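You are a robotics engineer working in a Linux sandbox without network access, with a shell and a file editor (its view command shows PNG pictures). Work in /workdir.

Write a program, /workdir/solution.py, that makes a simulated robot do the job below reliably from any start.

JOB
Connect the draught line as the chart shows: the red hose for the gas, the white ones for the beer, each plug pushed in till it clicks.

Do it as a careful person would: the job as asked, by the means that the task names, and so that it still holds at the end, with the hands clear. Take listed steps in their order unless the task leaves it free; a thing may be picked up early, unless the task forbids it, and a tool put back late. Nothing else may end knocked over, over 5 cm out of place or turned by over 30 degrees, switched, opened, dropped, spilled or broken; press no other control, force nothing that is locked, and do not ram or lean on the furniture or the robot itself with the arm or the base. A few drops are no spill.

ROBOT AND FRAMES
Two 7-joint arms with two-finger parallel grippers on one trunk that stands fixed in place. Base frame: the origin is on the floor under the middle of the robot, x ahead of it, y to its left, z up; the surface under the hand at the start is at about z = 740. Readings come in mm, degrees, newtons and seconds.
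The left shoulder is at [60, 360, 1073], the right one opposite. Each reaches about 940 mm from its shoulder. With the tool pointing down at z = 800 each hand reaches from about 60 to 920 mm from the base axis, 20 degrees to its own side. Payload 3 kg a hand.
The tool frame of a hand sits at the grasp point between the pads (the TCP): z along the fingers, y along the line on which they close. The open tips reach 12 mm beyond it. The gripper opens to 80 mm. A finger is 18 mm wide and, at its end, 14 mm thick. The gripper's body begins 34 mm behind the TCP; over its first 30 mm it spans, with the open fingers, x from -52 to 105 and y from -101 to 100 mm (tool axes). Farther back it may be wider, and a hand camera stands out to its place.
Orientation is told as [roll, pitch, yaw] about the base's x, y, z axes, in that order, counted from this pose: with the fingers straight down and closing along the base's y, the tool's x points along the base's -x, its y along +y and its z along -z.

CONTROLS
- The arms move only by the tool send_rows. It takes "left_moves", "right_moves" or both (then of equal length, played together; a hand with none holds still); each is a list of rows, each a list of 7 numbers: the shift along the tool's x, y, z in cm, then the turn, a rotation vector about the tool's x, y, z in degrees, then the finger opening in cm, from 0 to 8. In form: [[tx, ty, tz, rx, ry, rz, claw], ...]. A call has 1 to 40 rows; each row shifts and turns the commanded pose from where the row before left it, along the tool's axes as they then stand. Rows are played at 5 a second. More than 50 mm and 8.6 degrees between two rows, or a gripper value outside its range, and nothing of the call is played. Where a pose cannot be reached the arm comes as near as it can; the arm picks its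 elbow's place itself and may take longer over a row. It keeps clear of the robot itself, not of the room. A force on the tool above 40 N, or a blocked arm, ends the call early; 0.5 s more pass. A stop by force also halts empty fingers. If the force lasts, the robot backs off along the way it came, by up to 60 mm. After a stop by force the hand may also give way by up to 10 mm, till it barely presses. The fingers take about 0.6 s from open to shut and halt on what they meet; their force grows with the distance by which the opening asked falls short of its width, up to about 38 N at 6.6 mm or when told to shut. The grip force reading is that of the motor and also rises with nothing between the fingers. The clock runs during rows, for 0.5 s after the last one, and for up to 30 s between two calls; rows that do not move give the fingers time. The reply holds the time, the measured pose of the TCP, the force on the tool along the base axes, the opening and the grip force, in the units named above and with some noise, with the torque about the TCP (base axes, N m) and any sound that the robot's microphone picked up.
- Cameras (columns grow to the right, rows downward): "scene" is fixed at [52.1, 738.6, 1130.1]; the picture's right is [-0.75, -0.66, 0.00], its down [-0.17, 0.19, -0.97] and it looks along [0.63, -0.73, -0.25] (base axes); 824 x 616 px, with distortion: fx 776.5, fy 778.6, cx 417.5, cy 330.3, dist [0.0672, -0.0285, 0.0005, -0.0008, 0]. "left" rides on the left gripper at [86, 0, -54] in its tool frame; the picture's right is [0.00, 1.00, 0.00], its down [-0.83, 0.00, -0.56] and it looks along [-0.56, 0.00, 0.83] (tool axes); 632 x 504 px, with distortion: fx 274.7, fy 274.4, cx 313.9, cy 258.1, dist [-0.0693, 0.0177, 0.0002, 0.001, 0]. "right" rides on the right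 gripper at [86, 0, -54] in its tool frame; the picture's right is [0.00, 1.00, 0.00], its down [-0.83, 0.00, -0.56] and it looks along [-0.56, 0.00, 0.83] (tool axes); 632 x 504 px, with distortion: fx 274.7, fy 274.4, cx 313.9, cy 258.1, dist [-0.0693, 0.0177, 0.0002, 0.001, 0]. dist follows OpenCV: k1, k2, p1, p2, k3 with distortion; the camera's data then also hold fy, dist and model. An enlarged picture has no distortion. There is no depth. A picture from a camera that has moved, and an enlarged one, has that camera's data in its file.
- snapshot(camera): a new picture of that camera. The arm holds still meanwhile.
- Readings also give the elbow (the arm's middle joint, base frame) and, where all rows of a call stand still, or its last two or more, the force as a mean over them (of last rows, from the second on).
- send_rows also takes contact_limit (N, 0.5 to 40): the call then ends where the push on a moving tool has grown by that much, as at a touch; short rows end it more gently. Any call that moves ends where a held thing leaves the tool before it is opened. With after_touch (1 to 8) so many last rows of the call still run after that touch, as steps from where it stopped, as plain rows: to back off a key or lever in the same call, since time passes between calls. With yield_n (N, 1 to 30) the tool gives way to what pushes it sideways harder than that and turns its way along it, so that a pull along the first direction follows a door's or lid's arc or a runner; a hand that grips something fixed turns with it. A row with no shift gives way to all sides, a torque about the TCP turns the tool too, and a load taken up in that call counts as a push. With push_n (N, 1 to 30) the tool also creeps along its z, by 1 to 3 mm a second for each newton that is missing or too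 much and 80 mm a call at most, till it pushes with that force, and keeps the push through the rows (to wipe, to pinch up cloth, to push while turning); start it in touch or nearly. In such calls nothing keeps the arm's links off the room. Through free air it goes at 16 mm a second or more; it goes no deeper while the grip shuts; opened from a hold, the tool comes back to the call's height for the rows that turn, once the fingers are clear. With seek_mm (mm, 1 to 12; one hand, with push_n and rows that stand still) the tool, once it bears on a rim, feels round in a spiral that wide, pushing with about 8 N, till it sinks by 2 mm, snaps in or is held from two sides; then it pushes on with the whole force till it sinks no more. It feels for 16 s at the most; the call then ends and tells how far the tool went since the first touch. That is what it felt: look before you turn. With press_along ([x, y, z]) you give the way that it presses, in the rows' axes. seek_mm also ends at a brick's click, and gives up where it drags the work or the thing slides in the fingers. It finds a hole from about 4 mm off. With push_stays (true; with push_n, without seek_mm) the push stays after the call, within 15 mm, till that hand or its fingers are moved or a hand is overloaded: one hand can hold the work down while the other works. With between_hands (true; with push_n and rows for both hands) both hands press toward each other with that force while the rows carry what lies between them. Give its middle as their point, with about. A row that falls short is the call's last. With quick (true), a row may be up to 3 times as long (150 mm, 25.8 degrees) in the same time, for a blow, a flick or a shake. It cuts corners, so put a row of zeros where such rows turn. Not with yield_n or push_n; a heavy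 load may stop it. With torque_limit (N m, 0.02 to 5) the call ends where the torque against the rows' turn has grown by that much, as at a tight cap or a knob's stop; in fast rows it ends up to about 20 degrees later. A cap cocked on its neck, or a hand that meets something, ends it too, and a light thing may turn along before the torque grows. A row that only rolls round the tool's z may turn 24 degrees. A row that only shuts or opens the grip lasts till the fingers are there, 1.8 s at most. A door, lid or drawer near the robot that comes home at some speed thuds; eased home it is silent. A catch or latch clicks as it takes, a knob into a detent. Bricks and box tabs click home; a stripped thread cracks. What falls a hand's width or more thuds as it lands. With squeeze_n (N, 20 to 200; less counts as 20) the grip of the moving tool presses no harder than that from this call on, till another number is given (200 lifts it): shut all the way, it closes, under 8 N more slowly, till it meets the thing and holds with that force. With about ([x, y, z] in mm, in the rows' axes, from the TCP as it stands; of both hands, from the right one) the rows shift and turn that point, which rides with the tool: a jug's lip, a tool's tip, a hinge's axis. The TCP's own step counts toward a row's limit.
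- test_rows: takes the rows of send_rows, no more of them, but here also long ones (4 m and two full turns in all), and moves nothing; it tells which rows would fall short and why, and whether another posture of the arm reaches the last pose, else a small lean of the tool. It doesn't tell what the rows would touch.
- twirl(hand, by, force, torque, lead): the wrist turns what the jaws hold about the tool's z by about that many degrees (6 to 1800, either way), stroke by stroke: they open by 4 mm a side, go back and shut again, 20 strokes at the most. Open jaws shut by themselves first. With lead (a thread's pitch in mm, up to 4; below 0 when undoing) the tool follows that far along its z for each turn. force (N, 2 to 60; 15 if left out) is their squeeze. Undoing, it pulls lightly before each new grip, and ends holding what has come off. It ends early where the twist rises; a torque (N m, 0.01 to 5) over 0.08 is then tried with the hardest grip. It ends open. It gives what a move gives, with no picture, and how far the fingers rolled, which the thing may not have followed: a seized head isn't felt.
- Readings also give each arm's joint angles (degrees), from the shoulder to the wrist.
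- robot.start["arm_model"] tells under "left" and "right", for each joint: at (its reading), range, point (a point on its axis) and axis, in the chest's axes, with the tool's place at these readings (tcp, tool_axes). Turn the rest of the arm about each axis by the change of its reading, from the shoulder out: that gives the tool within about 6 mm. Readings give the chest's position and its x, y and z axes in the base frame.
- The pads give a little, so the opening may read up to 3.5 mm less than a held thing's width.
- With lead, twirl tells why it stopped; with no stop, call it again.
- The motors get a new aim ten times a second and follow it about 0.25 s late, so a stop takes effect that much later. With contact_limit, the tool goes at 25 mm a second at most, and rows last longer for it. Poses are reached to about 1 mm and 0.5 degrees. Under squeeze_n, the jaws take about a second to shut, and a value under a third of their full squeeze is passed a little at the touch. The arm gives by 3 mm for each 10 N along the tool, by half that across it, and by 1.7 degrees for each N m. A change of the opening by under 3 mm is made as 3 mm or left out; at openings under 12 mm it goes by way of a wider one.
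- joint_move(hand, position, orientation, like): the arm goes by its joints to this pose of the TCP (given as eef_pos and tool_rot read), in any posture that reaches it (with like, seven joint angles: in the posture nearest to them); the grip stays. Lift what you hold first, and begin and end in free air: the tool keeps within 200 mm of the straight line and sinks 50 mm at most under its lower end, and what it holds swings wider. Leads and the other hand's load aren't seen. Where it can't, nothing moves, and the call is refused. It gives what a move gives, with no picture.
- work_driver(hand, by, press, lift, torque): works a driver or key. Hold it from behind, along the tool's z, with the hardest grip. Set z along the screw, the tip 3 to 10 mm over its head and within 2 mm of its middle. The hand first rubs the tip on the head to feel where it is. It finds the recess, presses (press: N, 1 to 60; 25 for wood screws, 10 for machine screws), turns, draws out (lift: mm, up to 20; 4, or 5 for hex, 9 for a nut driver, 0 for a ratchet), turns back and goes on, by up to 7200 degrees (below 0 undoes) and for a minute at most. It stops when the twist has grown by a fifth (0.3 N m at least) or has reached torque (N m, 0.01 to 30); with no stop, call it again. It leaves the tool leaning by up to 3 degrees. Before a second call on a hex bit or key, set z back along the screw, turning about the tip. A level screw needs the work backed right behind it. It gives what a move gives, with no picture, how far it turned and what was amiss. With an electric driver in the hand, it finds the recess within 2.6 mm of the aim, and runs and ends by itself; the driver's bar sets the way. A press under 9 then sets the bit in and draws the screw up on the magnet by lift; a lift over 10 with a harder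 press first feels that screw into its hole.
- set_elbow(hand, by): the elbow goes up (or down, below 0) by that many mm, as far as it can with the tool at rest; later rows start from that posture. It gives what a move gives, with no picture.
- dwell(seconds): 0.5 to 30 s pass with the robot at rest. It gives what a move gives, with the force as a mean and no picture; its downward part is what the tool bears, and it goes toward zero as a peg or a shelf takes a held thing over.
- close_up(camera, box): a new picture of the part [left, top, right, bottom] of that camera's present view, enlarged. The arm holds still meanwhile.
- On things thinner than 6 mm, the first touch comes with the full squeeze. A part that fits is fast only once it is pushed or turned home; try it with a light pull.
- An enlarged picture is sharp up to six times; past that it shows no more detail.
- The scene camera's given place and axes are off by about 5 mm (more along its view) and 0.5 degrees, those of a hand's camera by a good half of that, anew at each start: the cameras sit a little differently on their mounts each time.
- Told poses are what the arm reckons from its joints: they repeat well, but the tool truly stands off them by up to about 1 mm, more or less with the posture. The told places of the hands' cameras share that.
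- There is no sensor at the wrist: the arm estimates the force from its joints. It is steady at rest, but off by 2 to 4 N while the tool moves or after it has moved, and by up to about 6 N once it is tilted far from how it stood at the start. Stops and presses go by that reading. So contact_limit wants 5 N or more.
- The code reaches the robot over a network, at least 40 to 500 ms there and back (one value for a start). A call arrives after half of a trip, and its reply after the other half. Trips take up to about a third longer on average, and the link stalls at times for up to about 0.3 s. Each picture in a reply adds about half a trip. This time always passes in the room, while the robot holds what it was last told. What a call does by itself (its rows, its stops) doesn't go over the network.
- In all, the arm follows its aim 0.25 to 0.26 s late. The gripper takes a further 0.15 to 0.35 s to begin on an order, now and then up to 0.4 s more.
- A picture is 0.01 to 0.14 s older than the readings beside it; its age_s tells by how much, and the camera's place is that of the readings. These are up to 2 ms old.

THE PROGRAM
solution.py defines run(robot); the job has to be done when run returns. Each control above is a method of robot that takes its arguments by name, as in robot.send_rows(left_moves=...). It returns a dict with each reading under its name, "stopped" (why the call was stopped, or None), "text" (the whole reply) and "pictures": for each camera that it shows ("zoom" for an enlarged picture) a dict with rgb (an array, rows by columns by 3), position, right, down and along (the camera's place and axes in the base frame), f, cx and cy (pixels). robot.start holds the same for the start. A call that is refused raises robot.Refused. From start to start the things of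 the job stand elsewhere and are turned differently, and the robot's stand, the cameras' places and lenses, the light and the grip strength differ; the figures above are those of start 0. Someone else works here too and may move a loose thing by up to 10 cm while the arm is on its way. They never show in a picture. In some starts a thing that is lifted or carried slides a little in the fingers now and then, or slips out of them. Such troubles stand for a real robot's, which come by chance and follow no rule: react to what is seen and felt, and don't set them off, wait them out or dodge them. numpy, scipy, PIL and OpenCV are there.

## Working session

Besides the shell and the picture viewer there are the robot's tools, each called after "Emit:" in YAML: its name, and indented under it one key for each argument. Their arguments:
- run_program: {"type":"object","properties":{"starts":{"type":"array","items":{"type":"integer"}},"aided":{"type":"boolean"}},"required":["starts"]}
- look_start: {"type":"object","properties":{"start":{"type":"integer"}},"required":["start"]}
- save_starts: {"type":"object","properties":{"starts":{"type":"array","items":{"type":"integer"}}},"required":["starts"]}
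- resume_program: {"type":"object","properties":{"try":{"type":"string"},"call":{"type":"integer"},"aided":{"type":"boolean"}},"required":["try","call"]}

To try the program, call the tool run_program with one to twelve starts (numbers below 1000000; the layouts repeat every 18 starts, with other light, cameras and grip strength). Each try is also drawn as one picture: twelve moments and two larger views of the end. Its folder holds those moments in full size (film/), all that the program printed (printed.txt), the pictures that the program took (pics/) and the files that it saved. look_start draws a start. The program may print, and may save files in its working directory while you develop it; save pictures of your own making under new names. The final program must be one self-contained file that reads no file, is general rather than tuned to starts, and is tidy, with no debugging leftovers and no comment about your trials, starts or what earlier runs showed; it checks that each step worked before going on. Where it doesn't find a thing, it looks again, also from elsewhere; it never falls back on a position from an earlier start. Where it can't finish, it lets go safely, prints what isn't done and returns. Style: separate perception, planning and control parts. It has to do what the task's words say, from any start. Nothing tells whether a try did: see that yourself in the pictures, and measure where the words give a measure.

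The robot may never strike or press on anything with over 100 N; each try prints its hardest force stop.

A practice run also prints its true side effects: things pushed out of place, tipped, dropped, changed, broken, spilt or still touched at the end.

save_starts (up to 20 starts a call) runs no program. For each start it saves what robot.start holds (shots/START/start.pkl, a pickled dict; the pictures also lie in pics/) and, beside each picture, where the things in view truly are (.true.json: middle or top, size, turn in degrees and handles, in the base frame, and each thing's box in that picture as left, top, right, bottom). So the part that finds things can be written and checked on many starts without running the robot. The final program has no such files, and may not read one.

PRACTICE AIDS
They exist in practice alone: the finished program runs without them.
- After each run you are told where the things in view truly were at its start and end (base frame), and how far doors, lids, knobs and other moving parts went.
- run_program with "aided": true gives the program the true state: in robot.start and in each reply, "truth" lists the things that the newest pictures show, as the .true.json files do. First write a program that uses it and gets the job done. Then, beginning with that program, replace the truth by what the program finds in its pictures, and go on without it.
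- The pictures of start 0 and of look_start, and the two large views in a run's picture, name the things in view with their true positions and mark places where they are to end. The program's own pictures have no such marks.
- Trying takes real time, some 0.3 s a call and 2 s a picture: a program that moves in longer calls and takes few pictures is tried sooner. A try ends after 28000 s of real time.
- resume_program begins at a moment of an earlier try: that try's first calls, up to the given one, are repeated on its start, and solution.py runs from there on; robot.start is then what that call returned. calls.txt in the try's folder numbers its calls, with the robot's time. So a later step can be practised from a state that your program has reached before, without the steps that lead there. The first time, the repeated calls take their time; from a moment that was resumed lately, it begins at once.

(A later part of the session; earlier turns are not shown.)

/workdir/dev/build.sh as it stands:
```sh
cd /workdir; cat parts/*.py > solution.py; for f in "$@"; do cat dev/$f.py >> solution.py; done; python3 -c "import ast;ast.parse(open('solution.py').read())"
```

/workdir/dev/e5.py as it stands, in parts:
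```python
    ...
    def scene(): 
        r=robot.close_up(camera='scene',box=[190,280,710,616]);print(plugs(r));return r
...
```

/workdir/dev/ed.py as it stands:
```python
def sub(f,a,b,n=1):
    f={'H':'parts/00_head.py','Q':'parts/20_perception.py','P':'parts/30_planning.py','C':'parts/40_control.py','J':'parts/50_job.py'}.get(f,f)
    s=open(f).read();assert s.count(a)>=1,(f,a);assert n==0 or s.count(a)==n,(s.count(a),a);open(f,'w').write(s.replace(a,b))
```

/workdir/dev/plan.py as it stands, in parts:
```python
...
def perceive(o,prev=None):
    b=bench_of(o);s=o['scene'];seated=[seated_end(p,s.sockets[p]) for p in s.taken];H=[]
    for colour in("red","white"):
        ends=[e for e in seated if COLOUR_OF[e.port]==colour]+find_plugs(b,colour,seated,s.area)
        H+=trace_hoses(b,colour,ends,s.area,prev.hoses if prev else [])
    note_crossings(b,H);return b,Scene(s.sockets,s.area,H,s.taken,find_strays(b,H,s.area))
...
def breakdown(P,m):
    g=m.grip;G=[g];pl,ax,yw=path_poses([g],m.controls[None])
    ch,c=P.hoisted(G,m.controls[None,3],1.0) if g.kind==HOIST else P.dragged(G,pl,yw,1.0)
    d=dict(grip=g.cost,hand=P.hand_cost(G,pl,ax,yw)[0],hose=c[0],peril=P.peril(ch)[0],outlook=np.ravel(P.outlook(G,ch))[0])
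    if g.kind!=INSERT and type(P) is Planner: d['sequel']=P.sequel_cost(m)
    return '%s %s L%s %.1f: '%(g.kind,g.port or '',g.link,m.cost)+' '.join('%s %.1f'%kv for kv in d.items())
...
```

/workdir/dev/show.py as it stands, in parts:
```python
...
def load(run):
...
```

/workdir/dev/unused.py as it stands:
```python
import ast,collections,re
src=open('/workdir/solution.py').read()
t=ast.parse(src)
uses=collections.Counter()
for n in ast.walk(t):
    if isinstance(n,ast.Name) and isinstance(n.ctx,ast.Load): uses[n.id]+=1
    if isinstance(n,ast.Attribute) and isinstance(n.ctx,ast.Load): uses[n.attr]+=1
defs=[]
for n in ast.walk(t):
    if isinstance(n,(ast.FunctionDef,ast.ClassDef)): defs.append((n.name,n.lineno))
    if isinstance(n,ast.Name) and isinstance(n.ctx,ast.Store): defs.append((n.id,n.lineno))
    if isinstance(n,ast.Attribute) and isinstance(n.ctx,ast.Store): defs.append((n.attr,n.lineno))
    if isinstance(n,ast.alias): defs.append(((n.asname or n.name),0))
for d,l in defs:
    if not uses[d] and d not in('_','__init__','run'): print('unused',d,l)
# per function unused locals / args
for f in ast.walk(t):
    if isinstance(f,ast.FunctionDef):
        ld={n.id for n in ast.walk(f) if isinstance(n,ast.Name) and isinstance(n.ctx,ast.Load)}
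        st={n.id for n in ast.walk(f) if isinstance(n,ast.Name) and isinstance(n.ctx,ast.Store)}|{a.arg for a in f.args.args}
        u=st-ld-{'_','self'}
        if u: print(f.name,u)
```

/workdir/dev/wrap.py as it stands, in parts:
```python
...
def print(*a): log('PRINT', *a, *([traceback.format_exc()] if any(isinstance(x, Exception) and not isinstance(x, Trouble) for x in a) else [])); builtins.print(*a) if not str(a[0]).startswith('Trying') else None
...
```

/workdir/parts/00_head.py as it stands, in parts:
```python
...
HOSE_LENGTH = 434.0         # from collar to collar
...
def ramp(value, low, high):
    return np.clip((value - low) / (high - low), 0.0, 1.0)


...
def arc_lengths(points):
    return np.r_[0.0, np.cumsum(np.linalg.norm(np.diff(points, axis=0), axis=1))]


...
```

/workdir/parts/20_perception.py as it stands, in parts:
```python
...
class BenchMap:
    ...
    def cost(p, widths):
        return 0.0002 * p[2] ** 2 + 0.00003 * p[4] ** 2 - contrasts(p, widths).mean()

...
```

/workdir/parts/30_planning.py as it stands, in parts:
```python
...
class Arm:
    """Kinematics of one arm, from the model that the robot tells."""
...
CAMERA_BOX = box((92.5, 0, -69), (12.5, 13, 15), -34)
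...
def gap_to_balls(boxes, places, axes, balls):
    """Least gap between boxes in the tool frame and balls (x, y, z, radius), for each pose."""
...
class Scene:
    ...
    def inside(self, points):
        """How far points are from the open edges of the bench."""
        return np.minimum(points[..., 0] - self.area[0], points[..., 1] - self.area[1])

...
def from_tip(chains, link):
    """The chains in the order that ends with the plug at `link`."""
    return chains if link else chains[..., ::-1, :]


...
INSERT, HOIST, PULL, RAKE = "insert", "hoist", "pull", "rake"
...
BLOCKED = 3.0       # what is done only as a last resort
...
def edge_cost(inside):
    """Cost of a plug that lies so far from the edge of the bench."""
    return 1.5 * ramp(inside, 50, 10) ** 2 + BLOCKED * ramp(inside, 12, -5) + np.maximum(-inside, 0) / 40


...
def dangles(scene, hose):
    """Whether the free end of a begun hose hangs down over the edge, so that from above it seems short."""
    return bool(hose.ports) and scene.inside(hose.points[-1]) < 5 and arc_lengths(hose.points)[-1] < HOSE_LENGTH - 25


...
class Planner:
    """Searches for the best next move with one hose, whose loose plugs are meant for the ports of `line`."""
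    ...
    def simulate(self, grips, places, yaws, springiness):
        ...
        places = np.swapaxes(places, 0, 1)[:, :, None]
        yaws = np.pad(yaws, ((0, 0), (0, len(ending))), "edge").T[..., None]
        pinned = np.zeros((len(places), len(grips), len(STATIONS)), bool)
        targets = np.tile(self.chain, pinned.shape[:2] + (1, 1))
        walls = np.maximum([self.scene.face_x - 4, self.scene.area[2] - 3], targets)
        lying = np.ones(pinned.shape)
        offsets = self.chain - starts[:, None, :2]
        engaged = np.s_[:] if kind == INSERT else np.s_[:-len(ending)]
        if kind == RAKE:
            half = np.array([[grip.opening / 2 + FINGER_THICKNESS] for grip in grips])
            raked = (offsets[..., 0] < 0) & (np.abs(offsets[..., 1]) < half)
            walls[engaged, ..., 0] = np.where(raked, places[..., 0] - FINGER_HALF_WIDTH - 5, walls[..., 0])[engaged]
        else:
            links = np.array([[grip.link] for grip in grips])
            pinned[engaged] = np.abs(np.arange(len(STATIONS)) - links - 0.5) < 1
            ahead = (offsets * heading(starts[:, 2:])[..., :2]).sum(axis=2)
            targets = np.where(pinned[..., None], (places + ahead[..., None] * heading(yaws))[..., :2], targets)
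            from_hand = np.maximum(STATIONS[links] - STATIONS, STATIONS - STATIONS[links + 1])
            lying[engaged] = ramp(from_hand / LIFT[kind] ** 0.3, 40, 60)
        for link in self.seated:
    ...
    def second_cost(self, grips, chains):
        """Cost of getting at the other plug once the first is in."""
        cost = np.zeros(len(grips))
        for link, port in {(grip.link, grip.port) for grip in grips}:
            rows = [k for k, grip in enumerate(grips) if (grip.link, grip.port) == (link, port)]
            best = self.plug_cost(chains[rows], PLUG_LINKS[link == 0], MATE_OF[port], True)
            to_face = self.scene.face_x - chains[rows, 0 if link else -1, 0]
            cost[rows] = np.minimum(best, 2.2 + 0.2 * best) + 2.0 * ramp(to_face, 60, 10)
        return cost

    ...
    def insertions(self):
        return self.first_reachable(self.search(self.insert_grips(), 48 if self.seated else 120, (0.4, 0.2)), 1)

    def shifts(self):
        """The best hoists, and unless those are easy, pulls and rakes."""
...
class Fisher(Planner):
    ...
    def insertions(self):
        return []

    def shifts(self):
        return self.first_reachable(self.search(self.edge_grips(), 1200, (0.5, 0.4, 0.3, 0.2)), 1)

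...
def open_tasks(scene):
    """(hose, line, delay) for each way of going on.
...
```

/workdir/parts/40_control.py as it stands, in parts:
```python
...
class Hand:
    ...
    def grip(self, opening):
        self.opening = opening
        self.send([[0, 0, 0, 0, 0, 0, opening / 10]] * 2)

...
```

```bash
cd /workdir && grep -n "dangles" parts/*.py; grep -n "class Fisher" -A75 parts/30_planning.py
```

```text
parts/30_planning.py:427:def dangles(scene, hose):
parts/30_planning.py:1004:        planner = (Fisher if dangles(scene, hose) else Planner)(scene, hose, line, arms, failed, random)
898:class Fisher(Planner):
899-    """Searches for a pull in a high arch that brings the dangling plug of a begun hose back on the bench."""
900-
901-    def length_to(self, place):
902-        """Length of hose from the seated plug to a place on it."""
903-        points = self.hose.points
904-        return arc_lengths(points)[np.linalg.norm(points[:, :2] - place[:2], axis=1).argmin()]
905-
906-    def edge_grips(self):
907-        """Grips near the edge, with the fingers wide enough for a hose that springs askew."""
908-        points = self.hose.points
909-        last_inside = np.argmax(np.r_[self.scene.inside(points) < 5, True]) - 1
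910-        for back, flip in itertools.product((8, 18, 28), (0, 180)):
911-            before, place, after = along_curve(points, arc_lengths(points)[last_inside] - back + np.arange(-8, 9, 8))
912-            link = 1 + int(np.linalg.norm(self.chain[1:-2] - place[:2], axis=1).argmin())
913-            for grip in self.grips_at(PULL, link, np.r_[place[:2], yaw_of(after - before) + flip], 50.0, 0.0):
914-                yield from (replace(grip, arch=arch) for arch in (100.0, 130.0, 160.0, 190.0))
915-
916-    def first_guess(self, grip):
917-        reaches = self.random.uniform([0.3, 0.3, 0.6], [0.9, 1.1, 0.9]) * self.length_to(grip.start)
918-        ways = 180 + self.random.choice((-1, 1)) * self.random.uniform([0, 30, -20], [90, 110, 50])
919-        places = self.hose.points[0] + reaches[:, None] * heading(ways)
920-        turn = self.random.uniform(-170, 170) * self.random.uniform(0.6, 1.4, 3)
921-        return np.r_[[grip.start], np.c_[places[:, :2], grip.start[2] + turn]]
922-
923-    def plug_way(self, places, free, yaws):
924-        """The way of the plug from the top of the arch on: it hangs toward `yaws`, then is pushed or drawn along."""
925-        reaches = np.sqrt(np.maximum(free ** 2 - (places[..., 2] - BENCH_Z) ** 2, (0.45 * free) ** 2))
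926-        way = []
927-        for k in range(STEPS // 2, STEPS):
928-            toward = yaw_of(way[-1] - places[:, k]) if way else yaws
929-            way.append(places[:, k] + reaches[:, k, None] * heading(toward))
930-        return np.stack(way, axis=1)
931-
932-    def dragged(self, grips, places, yaws, springiness):
933-        collar, top = self.hose.points[0], STEPS // 2
934-        held = np.array([[self.length_to(grip.start)] for grip in grips])
935-        free = HOSE_LENGTH + LINKS[-1] - held
936-        own_yaws = link_yaws(self.chain)
937-        yaws = yaws + [[180 * round((own_yaws[grip.link] - grip.start[2]) / 180)] for grip in grips]
938-        onward, chord_yaws = heading(yaws), yaw_of(places - collar)
939-        winding = np.abs(yaws - own_yaws[0] - wrap(chord_yaws - own_yaws[0]))
940-        corners = np.stack(np.broadcast_arrays(collar, collar - 30 * X, places - 30 * onward, places), axis=2)
941-        slack = held - np.linalg.norm(np.diff(corners, axis=2), axis=3).sum(axis=2)
942-        clearance = np.hypot(places[:, top, 2] - BENCH_Z, np.maximum(self.scene.inside(places[:, top]), 0)) - free[:, 0]
943-        hanging = yaw_of(onward[:, top] + heading(chord_yaws[:, top]))
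944-        ways = np.array([self.plug_way(places, free, hanging + doubt) for doubt in (0, -35, 35)])
945-        lines = np.concatenate([corners[:, -1, :1] + LINKS[0] * X, corners[:, -1], ways[0, :, -1:]], axis=1)[..., :2]
946-        kinks = np.abs(np.diff(link_yaws(lines)))[:, 1:]
947-        cost = (np.maximum(20 * ramp(np.arange(STEPS), 0, 8) - slack, 0).max(axis=1) / 2
948-                + np.maximum(30 - clearance, 0) / 15 + ramp(slack[:, -1], 50, 130)
949-                + BLOCKED * ramp(kinks - [20, 70, 20], 0, 60).sum(axis=1)
950-                + 2 * BLOCKED * ramp(winding.max(axis=1), 90, 180)
951-                + BLOCKED * ramp(self.to_fixed(ways).min(axis=2), 40, 10).mean(axis=0)
952-                + edge_cost(self.scene.inside(ways).min(axis=2) - 15).max(axis=0)
953-                + shortfall(self.scene.face_x - ways[..., 0].max(axis=2), 50, 15).mean(axis=0))
954-        return np.array([along_curve(line, STATIONS * arc_lengths(line)[-1] / STATIONS[-1]) for line in lines]), cost
955-
956-    def insertions(self):
957-        return []
958-
959-    def shifts(self):
960-        return self.first_reachable(self.search(self.edge_grips(), 1200, (0.5, 0.4, 0.3, 0.2)), 1)
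961-
962-    def sequel_cost(self, move):
963-        return 0.0
964-
965-
966-def open_tasks(scene):
967-    """(hose, line, delay) for each way of going on.
968-
969-    A begun hose comes first, of two the upper one. The lines cross, and plugs lie freest if they are laid
970-    from the right.
971-    """
972-    def middle(line):
973-        return np.mean([scene.sockets[port][1] for port in line])
```

```bash
cd /workdir && cp -r parts old/parts_v17 && export OMP_NUM_THREADS=1 && python - <<'EOF'
exec(open('/workdir/dev/ed.py').read())
sub('P', """            cost[rows] = np.minimum(best, 2.2 + 0.2 * best) + 2.0 * ramp(to_face, 60, 10)
""", """            to_fixed = self.to_fixed(from_tip(chains[rows], link)[:, 13:]).max(axis=1)      # room for a later pull
            cost[rows] = (np.minimum(best, 2.2 + 0.2 * best) + 2.0 * ramp(to_face, 60, 10)
                          + BLOCKED * ramp(to_fixed, 50, 35))
""")
sub('P', """        if kind == RAKE:
            return cost + 0.6 * ramp(gap_to_balls((CAMERA_BOX,), places, axes, self.others).min(axis=1), 3, -5)
""", """        if kind == RAKE:
            return (cost + 0.6 * ramp(gap_to_balls((CAMERA_BOX,), places, axes, self.others).min(axis=1), 3, -5)
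                    + edge_cost(self.scene.inside(places[:, -1]) - 5))
""")
sub('P', """    \"\"\"Whether the free end of a begun hose hangs down over the edge, so that from above it seems short.\"\"\"
    return bool(hose.ports) and scene.inside(hose.points[-1]) < 5 and arc_lengths(hose.points)[-1] < HOSE_LENGTH - 25
""", """    \"\"\"Whether the free end of a begun hose hangs down over the edge: it is far out, or from above it seems short.\"\"\"
    seems_short = arc_lengths(hose.points)[-1] < HOSE_LENGTH - 25
    return bool(hose.ports) and scene.inside(hose.points[-1]) < (5 if seems_short else -25)
""")
EOF
grep -n "^def from_tip" -A4 parts/*.py; grep -n "^STATIONS\|^LINKS" parts/*.py; sh dev/build.sh wrap; time python dev/plan.py 077_start269:7 077_start269:8 077_start269:9 074_start238:10 2>&1 | tail -30
```

```text
parts/30_planning.py:177:def from_tip(chains, link):
parts/30_planning.py-178-    """The chains in the order that ends with the plug at `link`."""
parts/30_planning.py-179-    return chains if link else chains[..., ::-1, :]
parts/30_planning.py-180-
parts/30_planning.py-181-
parts/30_planning.py:141:LINKS = np.r_[PLUG_TIP + PLUG_TAIL, np.full(20, HOSE_LENGTH / 20), PLUG_TIP + PLUG_TAIL]
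parts/30_planning.py:142:STATIONS = np.r_[0.0, np.cumsum(LINKS)]
077_start269:7 beneath [[], [], [], [0, 0, 0, 0, 2, 2, 2]] strays 0 ('insert', 2, 25.0, 25.0, np.float64(9.1)) 4s
077_start269:8 beneath [[], [2], [1], [0, 0, 0, 0]] strays 0 ('insert', 3, 25.0, 25.0, np.float64(7.1)) 2s
077_start269:9 beneath [[], [2], [], [0, 0, 0, 0]] strays 0 ('pull', 2, 0.0, 50.0, np.float64(5.6)) 3s
074_start238:10 beneath [[], [2], [1], []] strays 0 ('rake', 2, 28.0, 15.0, np.float64(10.7)) 4s
real	0m22.025s
user	0m21.447s
sys	0m0.352s
```

```bash
cd /workdir && export OMP_NUM_THREADS=1 && python - <<'EOF'
exec(open('/workdir/dev/ed.py').read())
sub('P', "from_tip(chains[rows], link)[:, 13:]", "from_tip(chains[rows], link)[:, :10]")
EOF
sh dev/build.sh wrap; time python dev/plan.py 077_start269:7 077_start269:8 077_start269:9 074_start238:10 2>&1 | tail -30
```

```text
077_start269:7 beneath [[], [], [], [0, 0, 0, 0, 2, 2, 2]] strays 0 ('insert', 2, 25.0, 25.0, np.float64(9.2)) 3s
077_start269:8 beneath [[], [2], [1], [0, 0, 0, 0]] strays 0 ('insert', 3, 25.0, 25.0, np.float64(7.1)) 2s
077_start269:9 beneath [[], [2], [], [0, 0, 0, 0]] strays 0 ('pull', 2, 0.0, 50.0, np.float64(5.6)) 2s
074_start238:10 beneath [[], [2], [1], []] strays 0 ('rake', 2, 28.0, 15.0, np.float64(10.7)) 3s
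real	0m18.031s
user	0m17.829s
sys	0m0.204s
```

View /workdir/view/m.png

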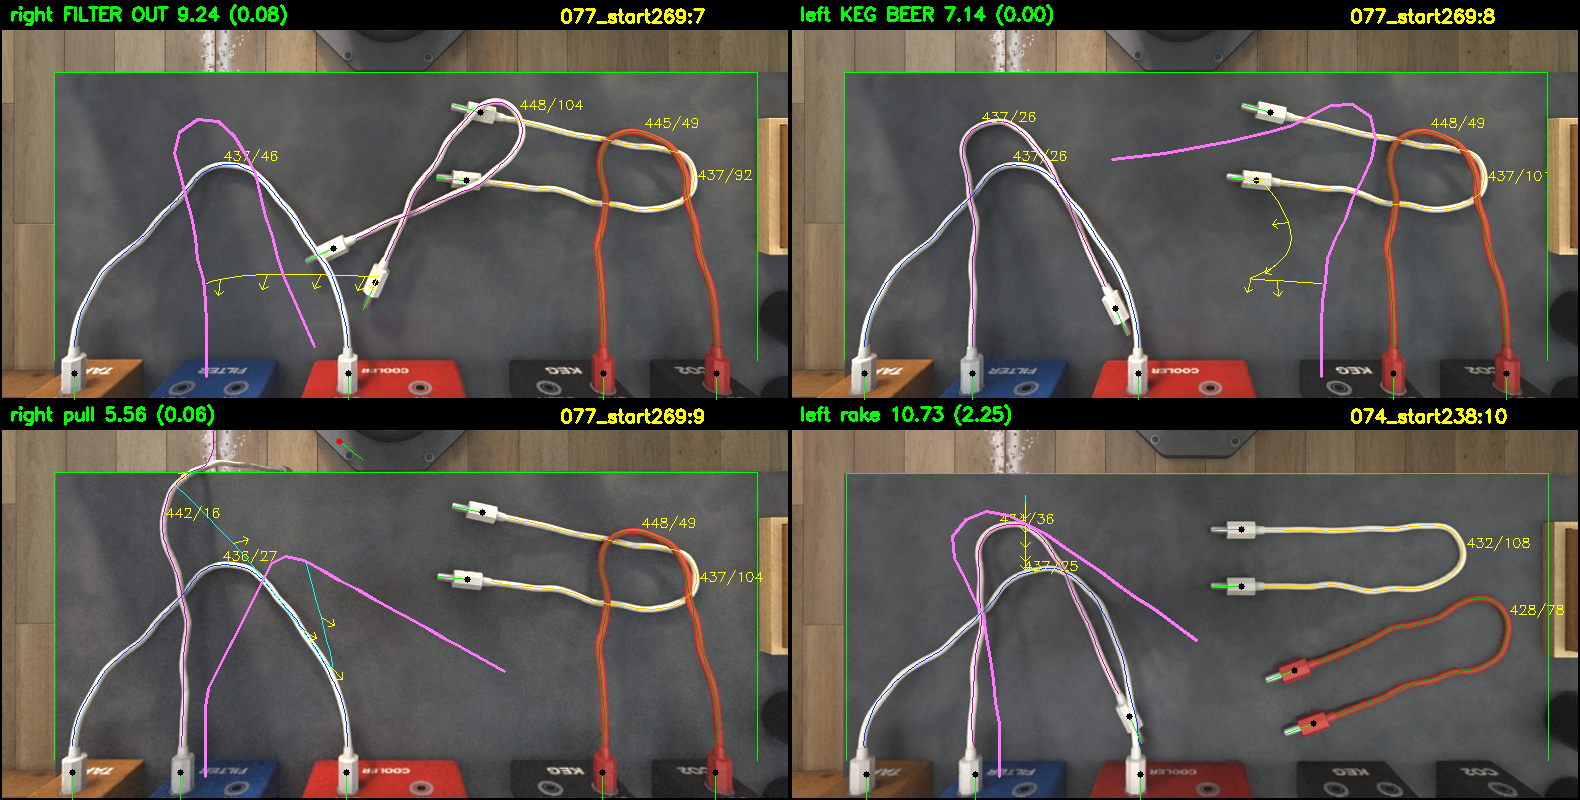

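```bash
cd /workdir && sed -n '/^def open_tasks/,$p' parts/30_planning.py; sed -n '/    def shifts(self):/,/^class Fisher/p' parts/30_planning.py | head -70
```

```text
def open_tasks(scene):
    """(hose, line, delay) for each way of going on.

    A begun hose comes first, of two the upper one. The lines cross, and plugs lie freest if they are laid
    from the right.
    """
    def middle(line):
        return np.mean([scene.sockets[port][1] for port in line])

    for colour in ("red", "white"):
        lines = sorted((tuple(line) for c, *line in CHART if c == colour), key=middle)
        fresh = [line for line in lines if not set(line) & set(scene.taken)]
        for hose in (hose for hose in scene.hoses if hose.colour == colour):
            if not hose.ports:
                yield from ((hose, line, 6.0 + 3.5 * k) for k, line in enumerate(fresh))
            elif len(hose.ports) == 1 and MATE_OF[hose.ports[0]] not in scene.taken:
                pinned = any(len(other.ports) == 1 for other in hose.beneath)
                yield hose, next(line for line in lines if hose.ports[0] in line), 3.0 * pinned


def choose_move(scene, arms, failed, spent, random):
    """The best next move: with a hose whose turn it is, or with one that is in the way of that.

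    `spent` counts the moves toward each line since the last click: they make a risky insertion,
    hoisting what is in the way, or another line, more welcome.
    """
    def hindrances(hose, line):
        """The cost of going on with each other loose hose where it is."""
        return {other: fencing(scene, line, chain_of(other)) + 2 * BLOCKED * (other in hose.beneath)
                + 2 * BLOCKED * overhang(scene, chain_of(other)) * (not hose.ports)
                for other in scene.hoses if other is not hose and not other.ports}

    def least_cost(task):
        hose, line, delay = task
        return delay + 0.6 * spent[line] + 1.0 + sum(min(cost, 4.0) for cost in hindrances(hose, line).values())

    def offers(hose, line):
        """(cost, move) of the ways to get on with a hose."""
        planner = (Fisher if dangles(scene, hose) else Planner)(scene, hose, line, arms, failed, random)
        hindering = hindrances(hose, line)
        if not planner.ports:
            return []
        shift_cost = 0.2 + 0.4 * spent[line]
        unsure = hose.ports and hose.colour == "white" and hose.certainty < 6 - spent[line]
        found = [] if unsure else [(move.cost, move) for move in planner.insertions()]
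        if not found or found[0][0] > 1.2 + shift_cost:
            found += [(move.cost + shift_cost + planner.sequel_cost(move), move) for move in planner.shifts()]
        for other, cost in hindering.items():
            if cost > 4.0:
                found += [(move.cost + shift_cost * (move.grip.kind != HOIST) + 3.6 - cost, move)
                          for move in Clearer(scene, other, line, arms, failed, random).shifts()]
        return [(cost + sum(hindering.values()), move) for cost, move in found]

    best = None
    for hose, line, delay in sorted(open_tasks(scene), key=least_cost):
        if best and best.cost < least_cost((hose, line, delay)) + 0.5:
            break
        for cost, move in offers(hose, line):
            move = replace(move, cost=cost + delay + 0.6 * spent[line], line=line)
            best = move if best is None or move.cost < best.cost else best
    return best
    def shifts(self):
        """The best hoists, and unless those are easy, pulls and rakes."""
        moves = []
        if not self.seated:
            caught = self.hose.beneath or None in self.hose.ends or self.scene.inside(self.chain).min() < -40
            cost = sum(0.3 * times if other in self.linked else BLOCKED + 0.7 * times
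                       for other, times in self.hose.beneath.items())
            grips = [replace(grip, arch=ARCH * bool(caught)) for grip in self.plug_grips(HOIST, cost)]
            moves = self.first_reachable(self.search(grips, 720, (0.4, 0.25, 0.15)), 3)
        if not moves or moves[0].grip.cost > 1.0:
            grips = itertools.chain(self.plug_grips(PULL), self.stretch_grips())
            others = self.search(grips, 240, (0.45, 0.25)) + self.search(self.rake_grips(135.0), 96, (0.5,))
            moves += self.first_reachable(sorted(others, key=lambda move: move.cost), 3)
        if all(move.grip.cost > BLOCKED for move in moves):     # hemmed in by others: hook it wherever there is room
            for side in self.arms:
                grips = (grip for grip in self.rake_grips(np.inf) if grip.side == side)
                moves += self.first_reachable(self.search(grips, 96, (0.5,)), 1)
        return moves

    def sequel_cost(self, move):
        """Cost of the best insertion after a shift, or of hoisting the hose first."""
        later = copy.copy(self)
        later.chain = move.outcome
        if move.grip.kind == HOIST:
            later.to_upper = plan_view()
        costs = [sequel.cost for sequel in later.search(later.insert_grips(), 36, (0.3,))] + [2 * BLOCKED + 1]
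        if move.grip.kind != HOIST and not self.seated:
            costs.append(2.5 + self.hoist_cost(move.outcome[None])[0])
        return min(costs)


class Clearer(Planner):
    """Searches for the best move that takes a loose hose off the others and out of the way of `line`."""

    def goal_cost(self, chains):
        return (0.5 * fencing(self.scene, self.line, chains) + 2.0 * self.overlap(chains) + self.hoist_cost(chains)
                + BLOCKED * overhang(self.scene, chains, spare=10.0))


class Fisher(Planner):
    def shifts(self):
        return self.first_reachable(self.search(self.edge_grips(), 1200, (0.5, 0.4, 0.3, 0.2)), 1)

    def sequel_cost(self, move):
        return 0.0


def open_tasks(scene):
    """(hose, line, delay) for each way of going on.

    A begun hose comes first, of two the upper one. The lines cross, and plugs lie freest if they are laid
    from the right.
    """
    def middle(line):
        return np.mean([scene.sockets[port][1] for port in line])

    for colour in ("red", "white"):
        lines = sorted((tuple(line) for c, *line in CHART if c == colour), key=middle)
        fresh = [line for line in lines if not set(line) & set(scene.taken)]
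        for hose in (hose for hose in scene.hoses if hose.colour == colour):
            if not hose.ports:
                yield from ((hose, line, 6.0 + 3.5 * k) for k, line in enumerate(fresh))
            elif len(hose.ports) == 1 and MATE_OF[hose.ports[0]] not in scene.taken:
                pinned = any(len(other.ports) == 1 for other in hose.beneath)
                yield hose, next(line for line in lines if hose.ports[0] in line), 3.0 * pinned


def choose_move(scene, arms, failed, spent, random):
    """The best next move: with a hose whose turn it is, or with one that is in the way of that.
```

```bash
cd /workdir && cat dev/plan.py | head -60; grep -n "plan\|rake\|RAKE" runs/077_start269/log.txt | head -30
```

```text
# re-perceive and re-plan recorded scenes:  plan.py run:k run:k ...
__name__='x';exec(open('/workdir/dev/show.py').read())
def perceive(o,prev=None):
    b=bench_of(o);s=o['scene'];seated=[seated_end(p,s.sockets[p]) for p in s.taken];H=[]
    for colour in("red","white"):
        ends=[e for e in seated if COLOUR_OF[e.port]==colour]+find_plugs(b,colour,seated,s.area)
        H+=trace_hoses(b,colour,ends,s.area,prev.hoses if prev else [])
    note_crossings(b,H);return b,Scene(s.sockets,s.area,H,s.taken,find_strays(b,H,s.area))
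def replan(a,seed=0):
    run,k=a.split(':');k=int(k);st,O=load('runs/'+run);arms={s:Arm(st,s) for s in('left','right')}
    b,sc=perceive(O[k],O[k-1]['scene'] if k else None);t=time.time()
    m=choose_move(sc,arms,[],Counter(),np.random.default_rng(seed))
    print(a,'beneath',[[sc.hoses.index(u) for u in h.beneath.elements()] for h in sc.hoses],'strays',len(sc.strays),m and (m.grip.kind,sc.hoses.index(m.hose),m.grip.tilt,m.grip.opening,round(m.cost,1)),'%.0fs'%(time.time()-t))
    im=draw(b,sc.hoses,[e for h in sc.hoses for e in h.ends if e],sc.area)
    for u in b.pixel(sc.strays).astype(int).tolist() if len(sc.strays) else (): cv2.circle(im,u,2,(0,128,255),-1)
    if m: im[:60]=0;draw_move(b,im,m);im[40:70]=im[5:35]
    cv2.putText(im,a,(560,62),0,.6,(0,255,255),2);return im[40:]
if sys.argv[0].endswith('plan.py'):
    ims=[replan(a) for a in sys.argv[1:]];n=len(ims);mont(ims,'view/m.png',2 if n<=4 else 3,scale=1 if n<=4 else .7)
def breakdown(P,m):
    g=m.grip;G=[g];pl,ax,yw=path_poses([g],m.controls[None])
    ch,c=P.hoisted(G,m.controls[None,3],1.0) if g.kind==HOIST else P.dragged(G,pl,yw,1.0)
    d=dict(grip=g.cost,hand=P.hand_cost(G,pl,ax,yw)[0],hose=c[0],peril=P.peril(ch)[0],outlook=np.ravel(P.outlook(G,ch))[0])
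    if g.kind!=INSERT and type(P) is Planner: d['sequel']=P.sequel_cost(m)
    return '%s %s L%s %.1f: '%(g.kind,g.port or '',g.link,m.cost)+' '.join('%s %.1f'%kv for kv in d.items())
def explain(a):
    run,k=a.split(':');k=int(k);st,O=load('runs/'+run);arms={s:Arm(st,s) for s in('left','right')}
    b,sc=perceive(O[k],O[k-1]['scene'] if k else None);print(a)
    for h,line,delay in open_tasks(sc):
        f=[float('%.1f'%fencing(sc,line,chain_of(o))) for o in sc.hoses if o is not h and not o.ports]
        print(' hose',sc.hoses.index(h),line,delay,'fence',f)
        if sum(f)+delay>16: continue
        P=Planner(sc,h,line,arms,[],np.random.default_rng(0))
        for m in P.insertions()+P.shifts()[::3]: print('    ',breakdown(P,m))
197:MOVE rake white left None link None [ 428.8 -163.8    0. ] cost 5.53 1.68 [ 358.8 -163.8    0. ]
```

```bash
cd /workdir && export OMP_NUM_THREADS=1 && grep -n "^BLOCKED\|^BARRED\|BLOCKED, BARRED" parts/*.py; cat > dev/t71.py <<'EOF'
import sys
args=sys.argv[1:]; sys.argv=['x']
exec(open('/workdir/dev/plan.py').read())
for a in args:
    run,k=a.split(':');k=int(k);st,O=load('runs/'+run);arms={s:Arm(st,s) for s in('left','right')}
    b,sc=perceive(O[k],O[k-1]['scene'] if k else None);print(a)
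    for h,line,delay in open_tasks(sc):
        if not h.ports: continue
        P=Planner(sc,h,line,arms,[],np.random.default_rng(0))
        for m in P.insertions()+P.shifts(): print('    ',m.grip.side,breakdown(P,m),m.controls[[0,-1],0].round(),'edge',round(float(sc.inside(m.controls[-1]))))
EOF
python dev/t71.py 077_start269:8 074_start238:10; sed -n '/def first_guess/,/def search/p' parts/30_planning.py | head -60
```

```text
parts/30_planning.py:404:BLOCKED = 3.0       # what is done only as a last resort
parts/30_planning.py:405:BARRED = 30.0       # what is never done
077_start269:8
     left rake  LNone 8.8: grip 1.7 hand 1.3 hose 2.2 peril 0.0 outlook 1.0 sequel 0.1 [429. 372.] edge 20
074_start238:10
     left rake  LNone 10.4: grip 2.2 hand 1.2 hose 2.9 peril 0.0 outlook 1.3 sequel 0.1 [483. 425.] edge 22
    def first_guess(self, grip):
        if grip.kind == HOIST:
            front, right, left = self.scene.area
            goal = self.random.uniform([front + 30, right + 50, -110], [self.scene.face_x - 70, left - 70, 110])
            controls = np.linspace(grip.start, goal + Z * (grip.start[2] - plug_poses(self.chain, grip.link)[2]), 4)
            controls[1:3, 0] = self.scene.face_x - 170
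            return controls
        if grip.kind == INSERT:
            goal = np.r_[socket_pose(self.scene.sockets[grip.port], grip.port, grip.roll, -RUN_UP)[0][:2], 0.0]
            controls = np.linspace(grip.start, goal, 4) - np.outer([0, 30, 30, 0], X)
        else:
            controls = np.linspace(grip.start, grip.start - (60 if grip.kind == RAKE else 20) * X, 4)
        return self.varied(grip, controls, self.random.uniform(0.3, 1.3))

    def reachable(self, grip, controls):
        poses = [(*floor_poses(grip.start, grip.tilt), grip.start[2]), *zip(*path_of(grip, controls, 2))]
        if grip.kind == INSERT:
            poses.append((*socket_pose(self.scene.sockets[grip.port], grip.port, grip.roll, HOME + 6), 0.0))
        else:
            poses.append((*floor_poses(controls[3], grip.tilt), controls[3, 2]))
        return all(self.arms[grip.side].posture(*pose)[1] < 2 for pose in poses)

    def failure_cost(self, grip):
        """Cost of trying again where grips have failed, the more so in the very same way."""
        here = [old for old in self.failed if np.linalg.norm(old.start[:2] - grip.start[:2]) < 10]
        alike = [old for old in here if old.side == grip.side and abs(old.start[2] - grip.start[2]) < 15]
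        return 0.4 * len(here) ** 2 + 0.5 * len(alike) ** 2

    def search(self, grips, draws, amounts):
    def first_guess(self, grip):
        reaches = self.random.uniform([0.3, 0.3, 0.6], [0.9, 1.1, 0.9]) * self.length_to(grip.start)
        ways = 180 + self.random.choice((-1, 1)) * self.random.uniform([0, 30, -20], [90, 110, 50])
        places = self.hose.points[0] + reaches[:, None] * heading(ways)
        turn = self.random.uniform(-170, 170) * self.random.uniform(0.6, 1.4, 3)
        return np.r_[[grip.start], np.c_[places[:, :2], grip.start[2] + turn]]

    def plug_way(self, places, free, yaws):
        """The way of the plug from the top of the arch on: it hangs toward `yaws`, then is pushed or drawn along."""
        reaches = np.sqrt(np.maximum(free ** 2 - (places[..., 2] - BENCH_Z) ** 2, (0.45 * free) ** 2))
        way = []
        for k in range(STEPS // 2, STEPS):
            toward = yaw_of(way[-1] - places[:, k]) if way else yaws
            way.append(places[:, k] + reaches[:, k, None] * heading(toward))
        return np.stack(way, axis=1)

    def dragged(self, grips, places, yaws, springiness):
        collar, top = self.hose.points[0], STEPS // 2
        held = np.array([[self.length_to(grip.start)] for grip in grips])
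        free = HOSE_LENGTH + LINKS[-1] - held
        own_yaws = link_yaws(self.chain)
        yaws = yaws + [[180 * round((own_yaws[grip.link] - grip.start[2]) / 180)] for grip in grips]
        onward, chord_yaws = heading(yaws), yaw_of(places - collar)
        winding = np.abs(yaws - own_yaws[0] - wrap(chord_yaws - own_yaws[0]))
        corners = np.stack(np.broadcast_arrays(collar, collar - 30 * X, places - 30 * onward, places), axis=2)
        slack = held - np.linalg.norm(np.diff(corners, axis=2), axis=3).sum(axis=2)
        clearance = np.hypot(places[:, top, 2] - BENCH_Z, np.maximum(self.scene.inside(places[:, top]), 0)) - free[:, 0]
        hanging = yaw_of(onward[:, top] + heading(chord_yaws[:, top]))
        ways = np.array([self.plug_way(places, free, hanging + doubt) for doubt in (0, -35, 35)])
        lines = np.concatenate([corners[:, -1, :1] + LINKS[0] * X, corners[:, -1], ways[0, :, -1:]], axis=1)[..., :2]
        kinks = np.abs(np.diff(link_yaws(lines)))[:, 1:]
```

```bash
cd /workdir && export OMP_NUM_THREADS=1 && python - <<'EOF'
exec(open('/workdir/dev/ed.py').read())
sub('P', """        if kind == RAKE:
            return (cost + 0.6 * ramp(gap_to_balls((CAMERA_BOX,), places, axes, self.others).min(axis=1), 3, -5)
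                    + edge_cost(self.scene.inside(places[:, -1]) - 5))
""", """        if kind == RAKE:
            return cost + 0.6 * ramp(gap_to_balls((CAMERA_BOX,), places, axes, self.others).min(axis=1), 3, -5)
""")
sub('P', """            to_fixed = self.to_fixed(from_tip(chains[rows], link)[:, :10]).max(axis=1)      # room for a later pull
            cost[rows] = (np.minimum(best, 2.2 + 0.2 * best) + 2.0 * ramp(to_face, 60, 10)
                          + BLOCKED * ramp(to_fixed, 50, 35))
""", """            room_to_pull = self.to_fixed(from_tip(chains[rows], link)[:, :10]).max(axis=1)
            cost[rows] = (np.minimum(best, 2.2 + 0.2 * best) + 2.0 * ramp(to_face, 60, 10)
                          + BLOCKED * ramp(room_to_pull, 50, 35))
""")
EOF
sh dev/build.sh wrap; python dev/plan.py 077_start269:7 077_start269:8 077_start269:9 074_start238:10 2>&1 | tail; diff old/parts_v17/30_planning.py parts/30_planning.py; grep -n "^def plan_view" -A16 parts/*.py; sh dev/build.sh; awk 'length>120' solution.py; python dev/unused.py; wc -l solution.py; cp solution.py old/final_candidate_3.py; cp -r parts old/parts_v18
```

```text
077_start269:7 beneath [[], [], [], [0, 0, 0, 0, 2, 2, 2]] strays 0 ('insert', 2, 25.0, 25.0, np.float64(9.2)) 3s
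077_start269:8 beneath [[], [2], [1], [0, 0, 0, 0]] strays 0 ('rake', 2, 28.0, 15.0, np.float64(5.5)) 1s
077_start269:9 beneath [[], [2], [], [0, 0, 0, 0]] strays 0 ('pull', 2, 0.0, 50.0, np.float64(5.6)) 3s
074_start238:10 beneath [[], [2], [1], []] strays 0 ('rake', 2, 28.0, 15.0, np.float64(9.3)) 3s
428,429c428,430
<     """Whether the free end of a begun hose hangs down over the edge, so that from above it seems short."""
<     return bool(hose.ports) and scene.inside(hose.points[-1]) < 5 and arc_lengths(hose.points)[-1] < HOSE_LENGTH - 25
---
>     """Whether the free end of a begun hose hangs down over the edge: it is far out, or from above it seems short."""
>     seems_short = arc_lengths(hose.points)[-1] < HOSE_LENGTH - 25
>     return bool(hose.ports) and scene.inside(hose.points[-1]) < (5 if seems_short else -25)
748c749,751
<             cost[rows] = np.minimum(best, 2.2 + 0.2 * best) + 2.0 * ramp(to_face, 60, 10)
---
>             room_to_pull = self.to_fixed(from_tip(chains[rows], link)[:, :10]).max(axis=1)
>             cost[rows] = (np.minimum(best, 2.2 + 0.2 * best) + 2.0 * ramp(to_face, 60, 10)
>                           + BLOCKED * ramp(room_to_pull, 50, 35))
parts/30_planning.py:104:def plan_view(*balls):
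parts/30_planning.py-105-    """A function that tells how far points are from the nearest ball as seen from above, up to 60 mm."""
parts/30_planning.py-106-    tree = cKDTree(np.concatenate([np.zeros((0, 4)), *balls])[:, :2])
parts/30_planning.py-107-    return lambda points: np.minimum(tree.query(points[..., :2], distance_upper_bound=60)[0], 60)
parts/30_planning.py-108-
parts/30_planning.py-109-
parts/30_planning.py-110-@dataclass
parts/30_planning.py-111-class Scene:
parts/30_planning.py-112-    """What the last look at the bench showed."""
parts/30_planning.py-113-    sockets: dict
parts/30_planning.py-114-    area: tuple
parts/30_planning.py-115-    hoses: list
parts/30_planning.py-116-    taken: tuple
parts/30_planning.py-117-    strays: np.ndarray
parts/30_planning.py-118-
parts/30_planning.py-119-    @property
parts/30_planning.py-120-    def face_x(self):
dragged {'springiness'}
sequel_cost {'move'}
2319 solution.py
```

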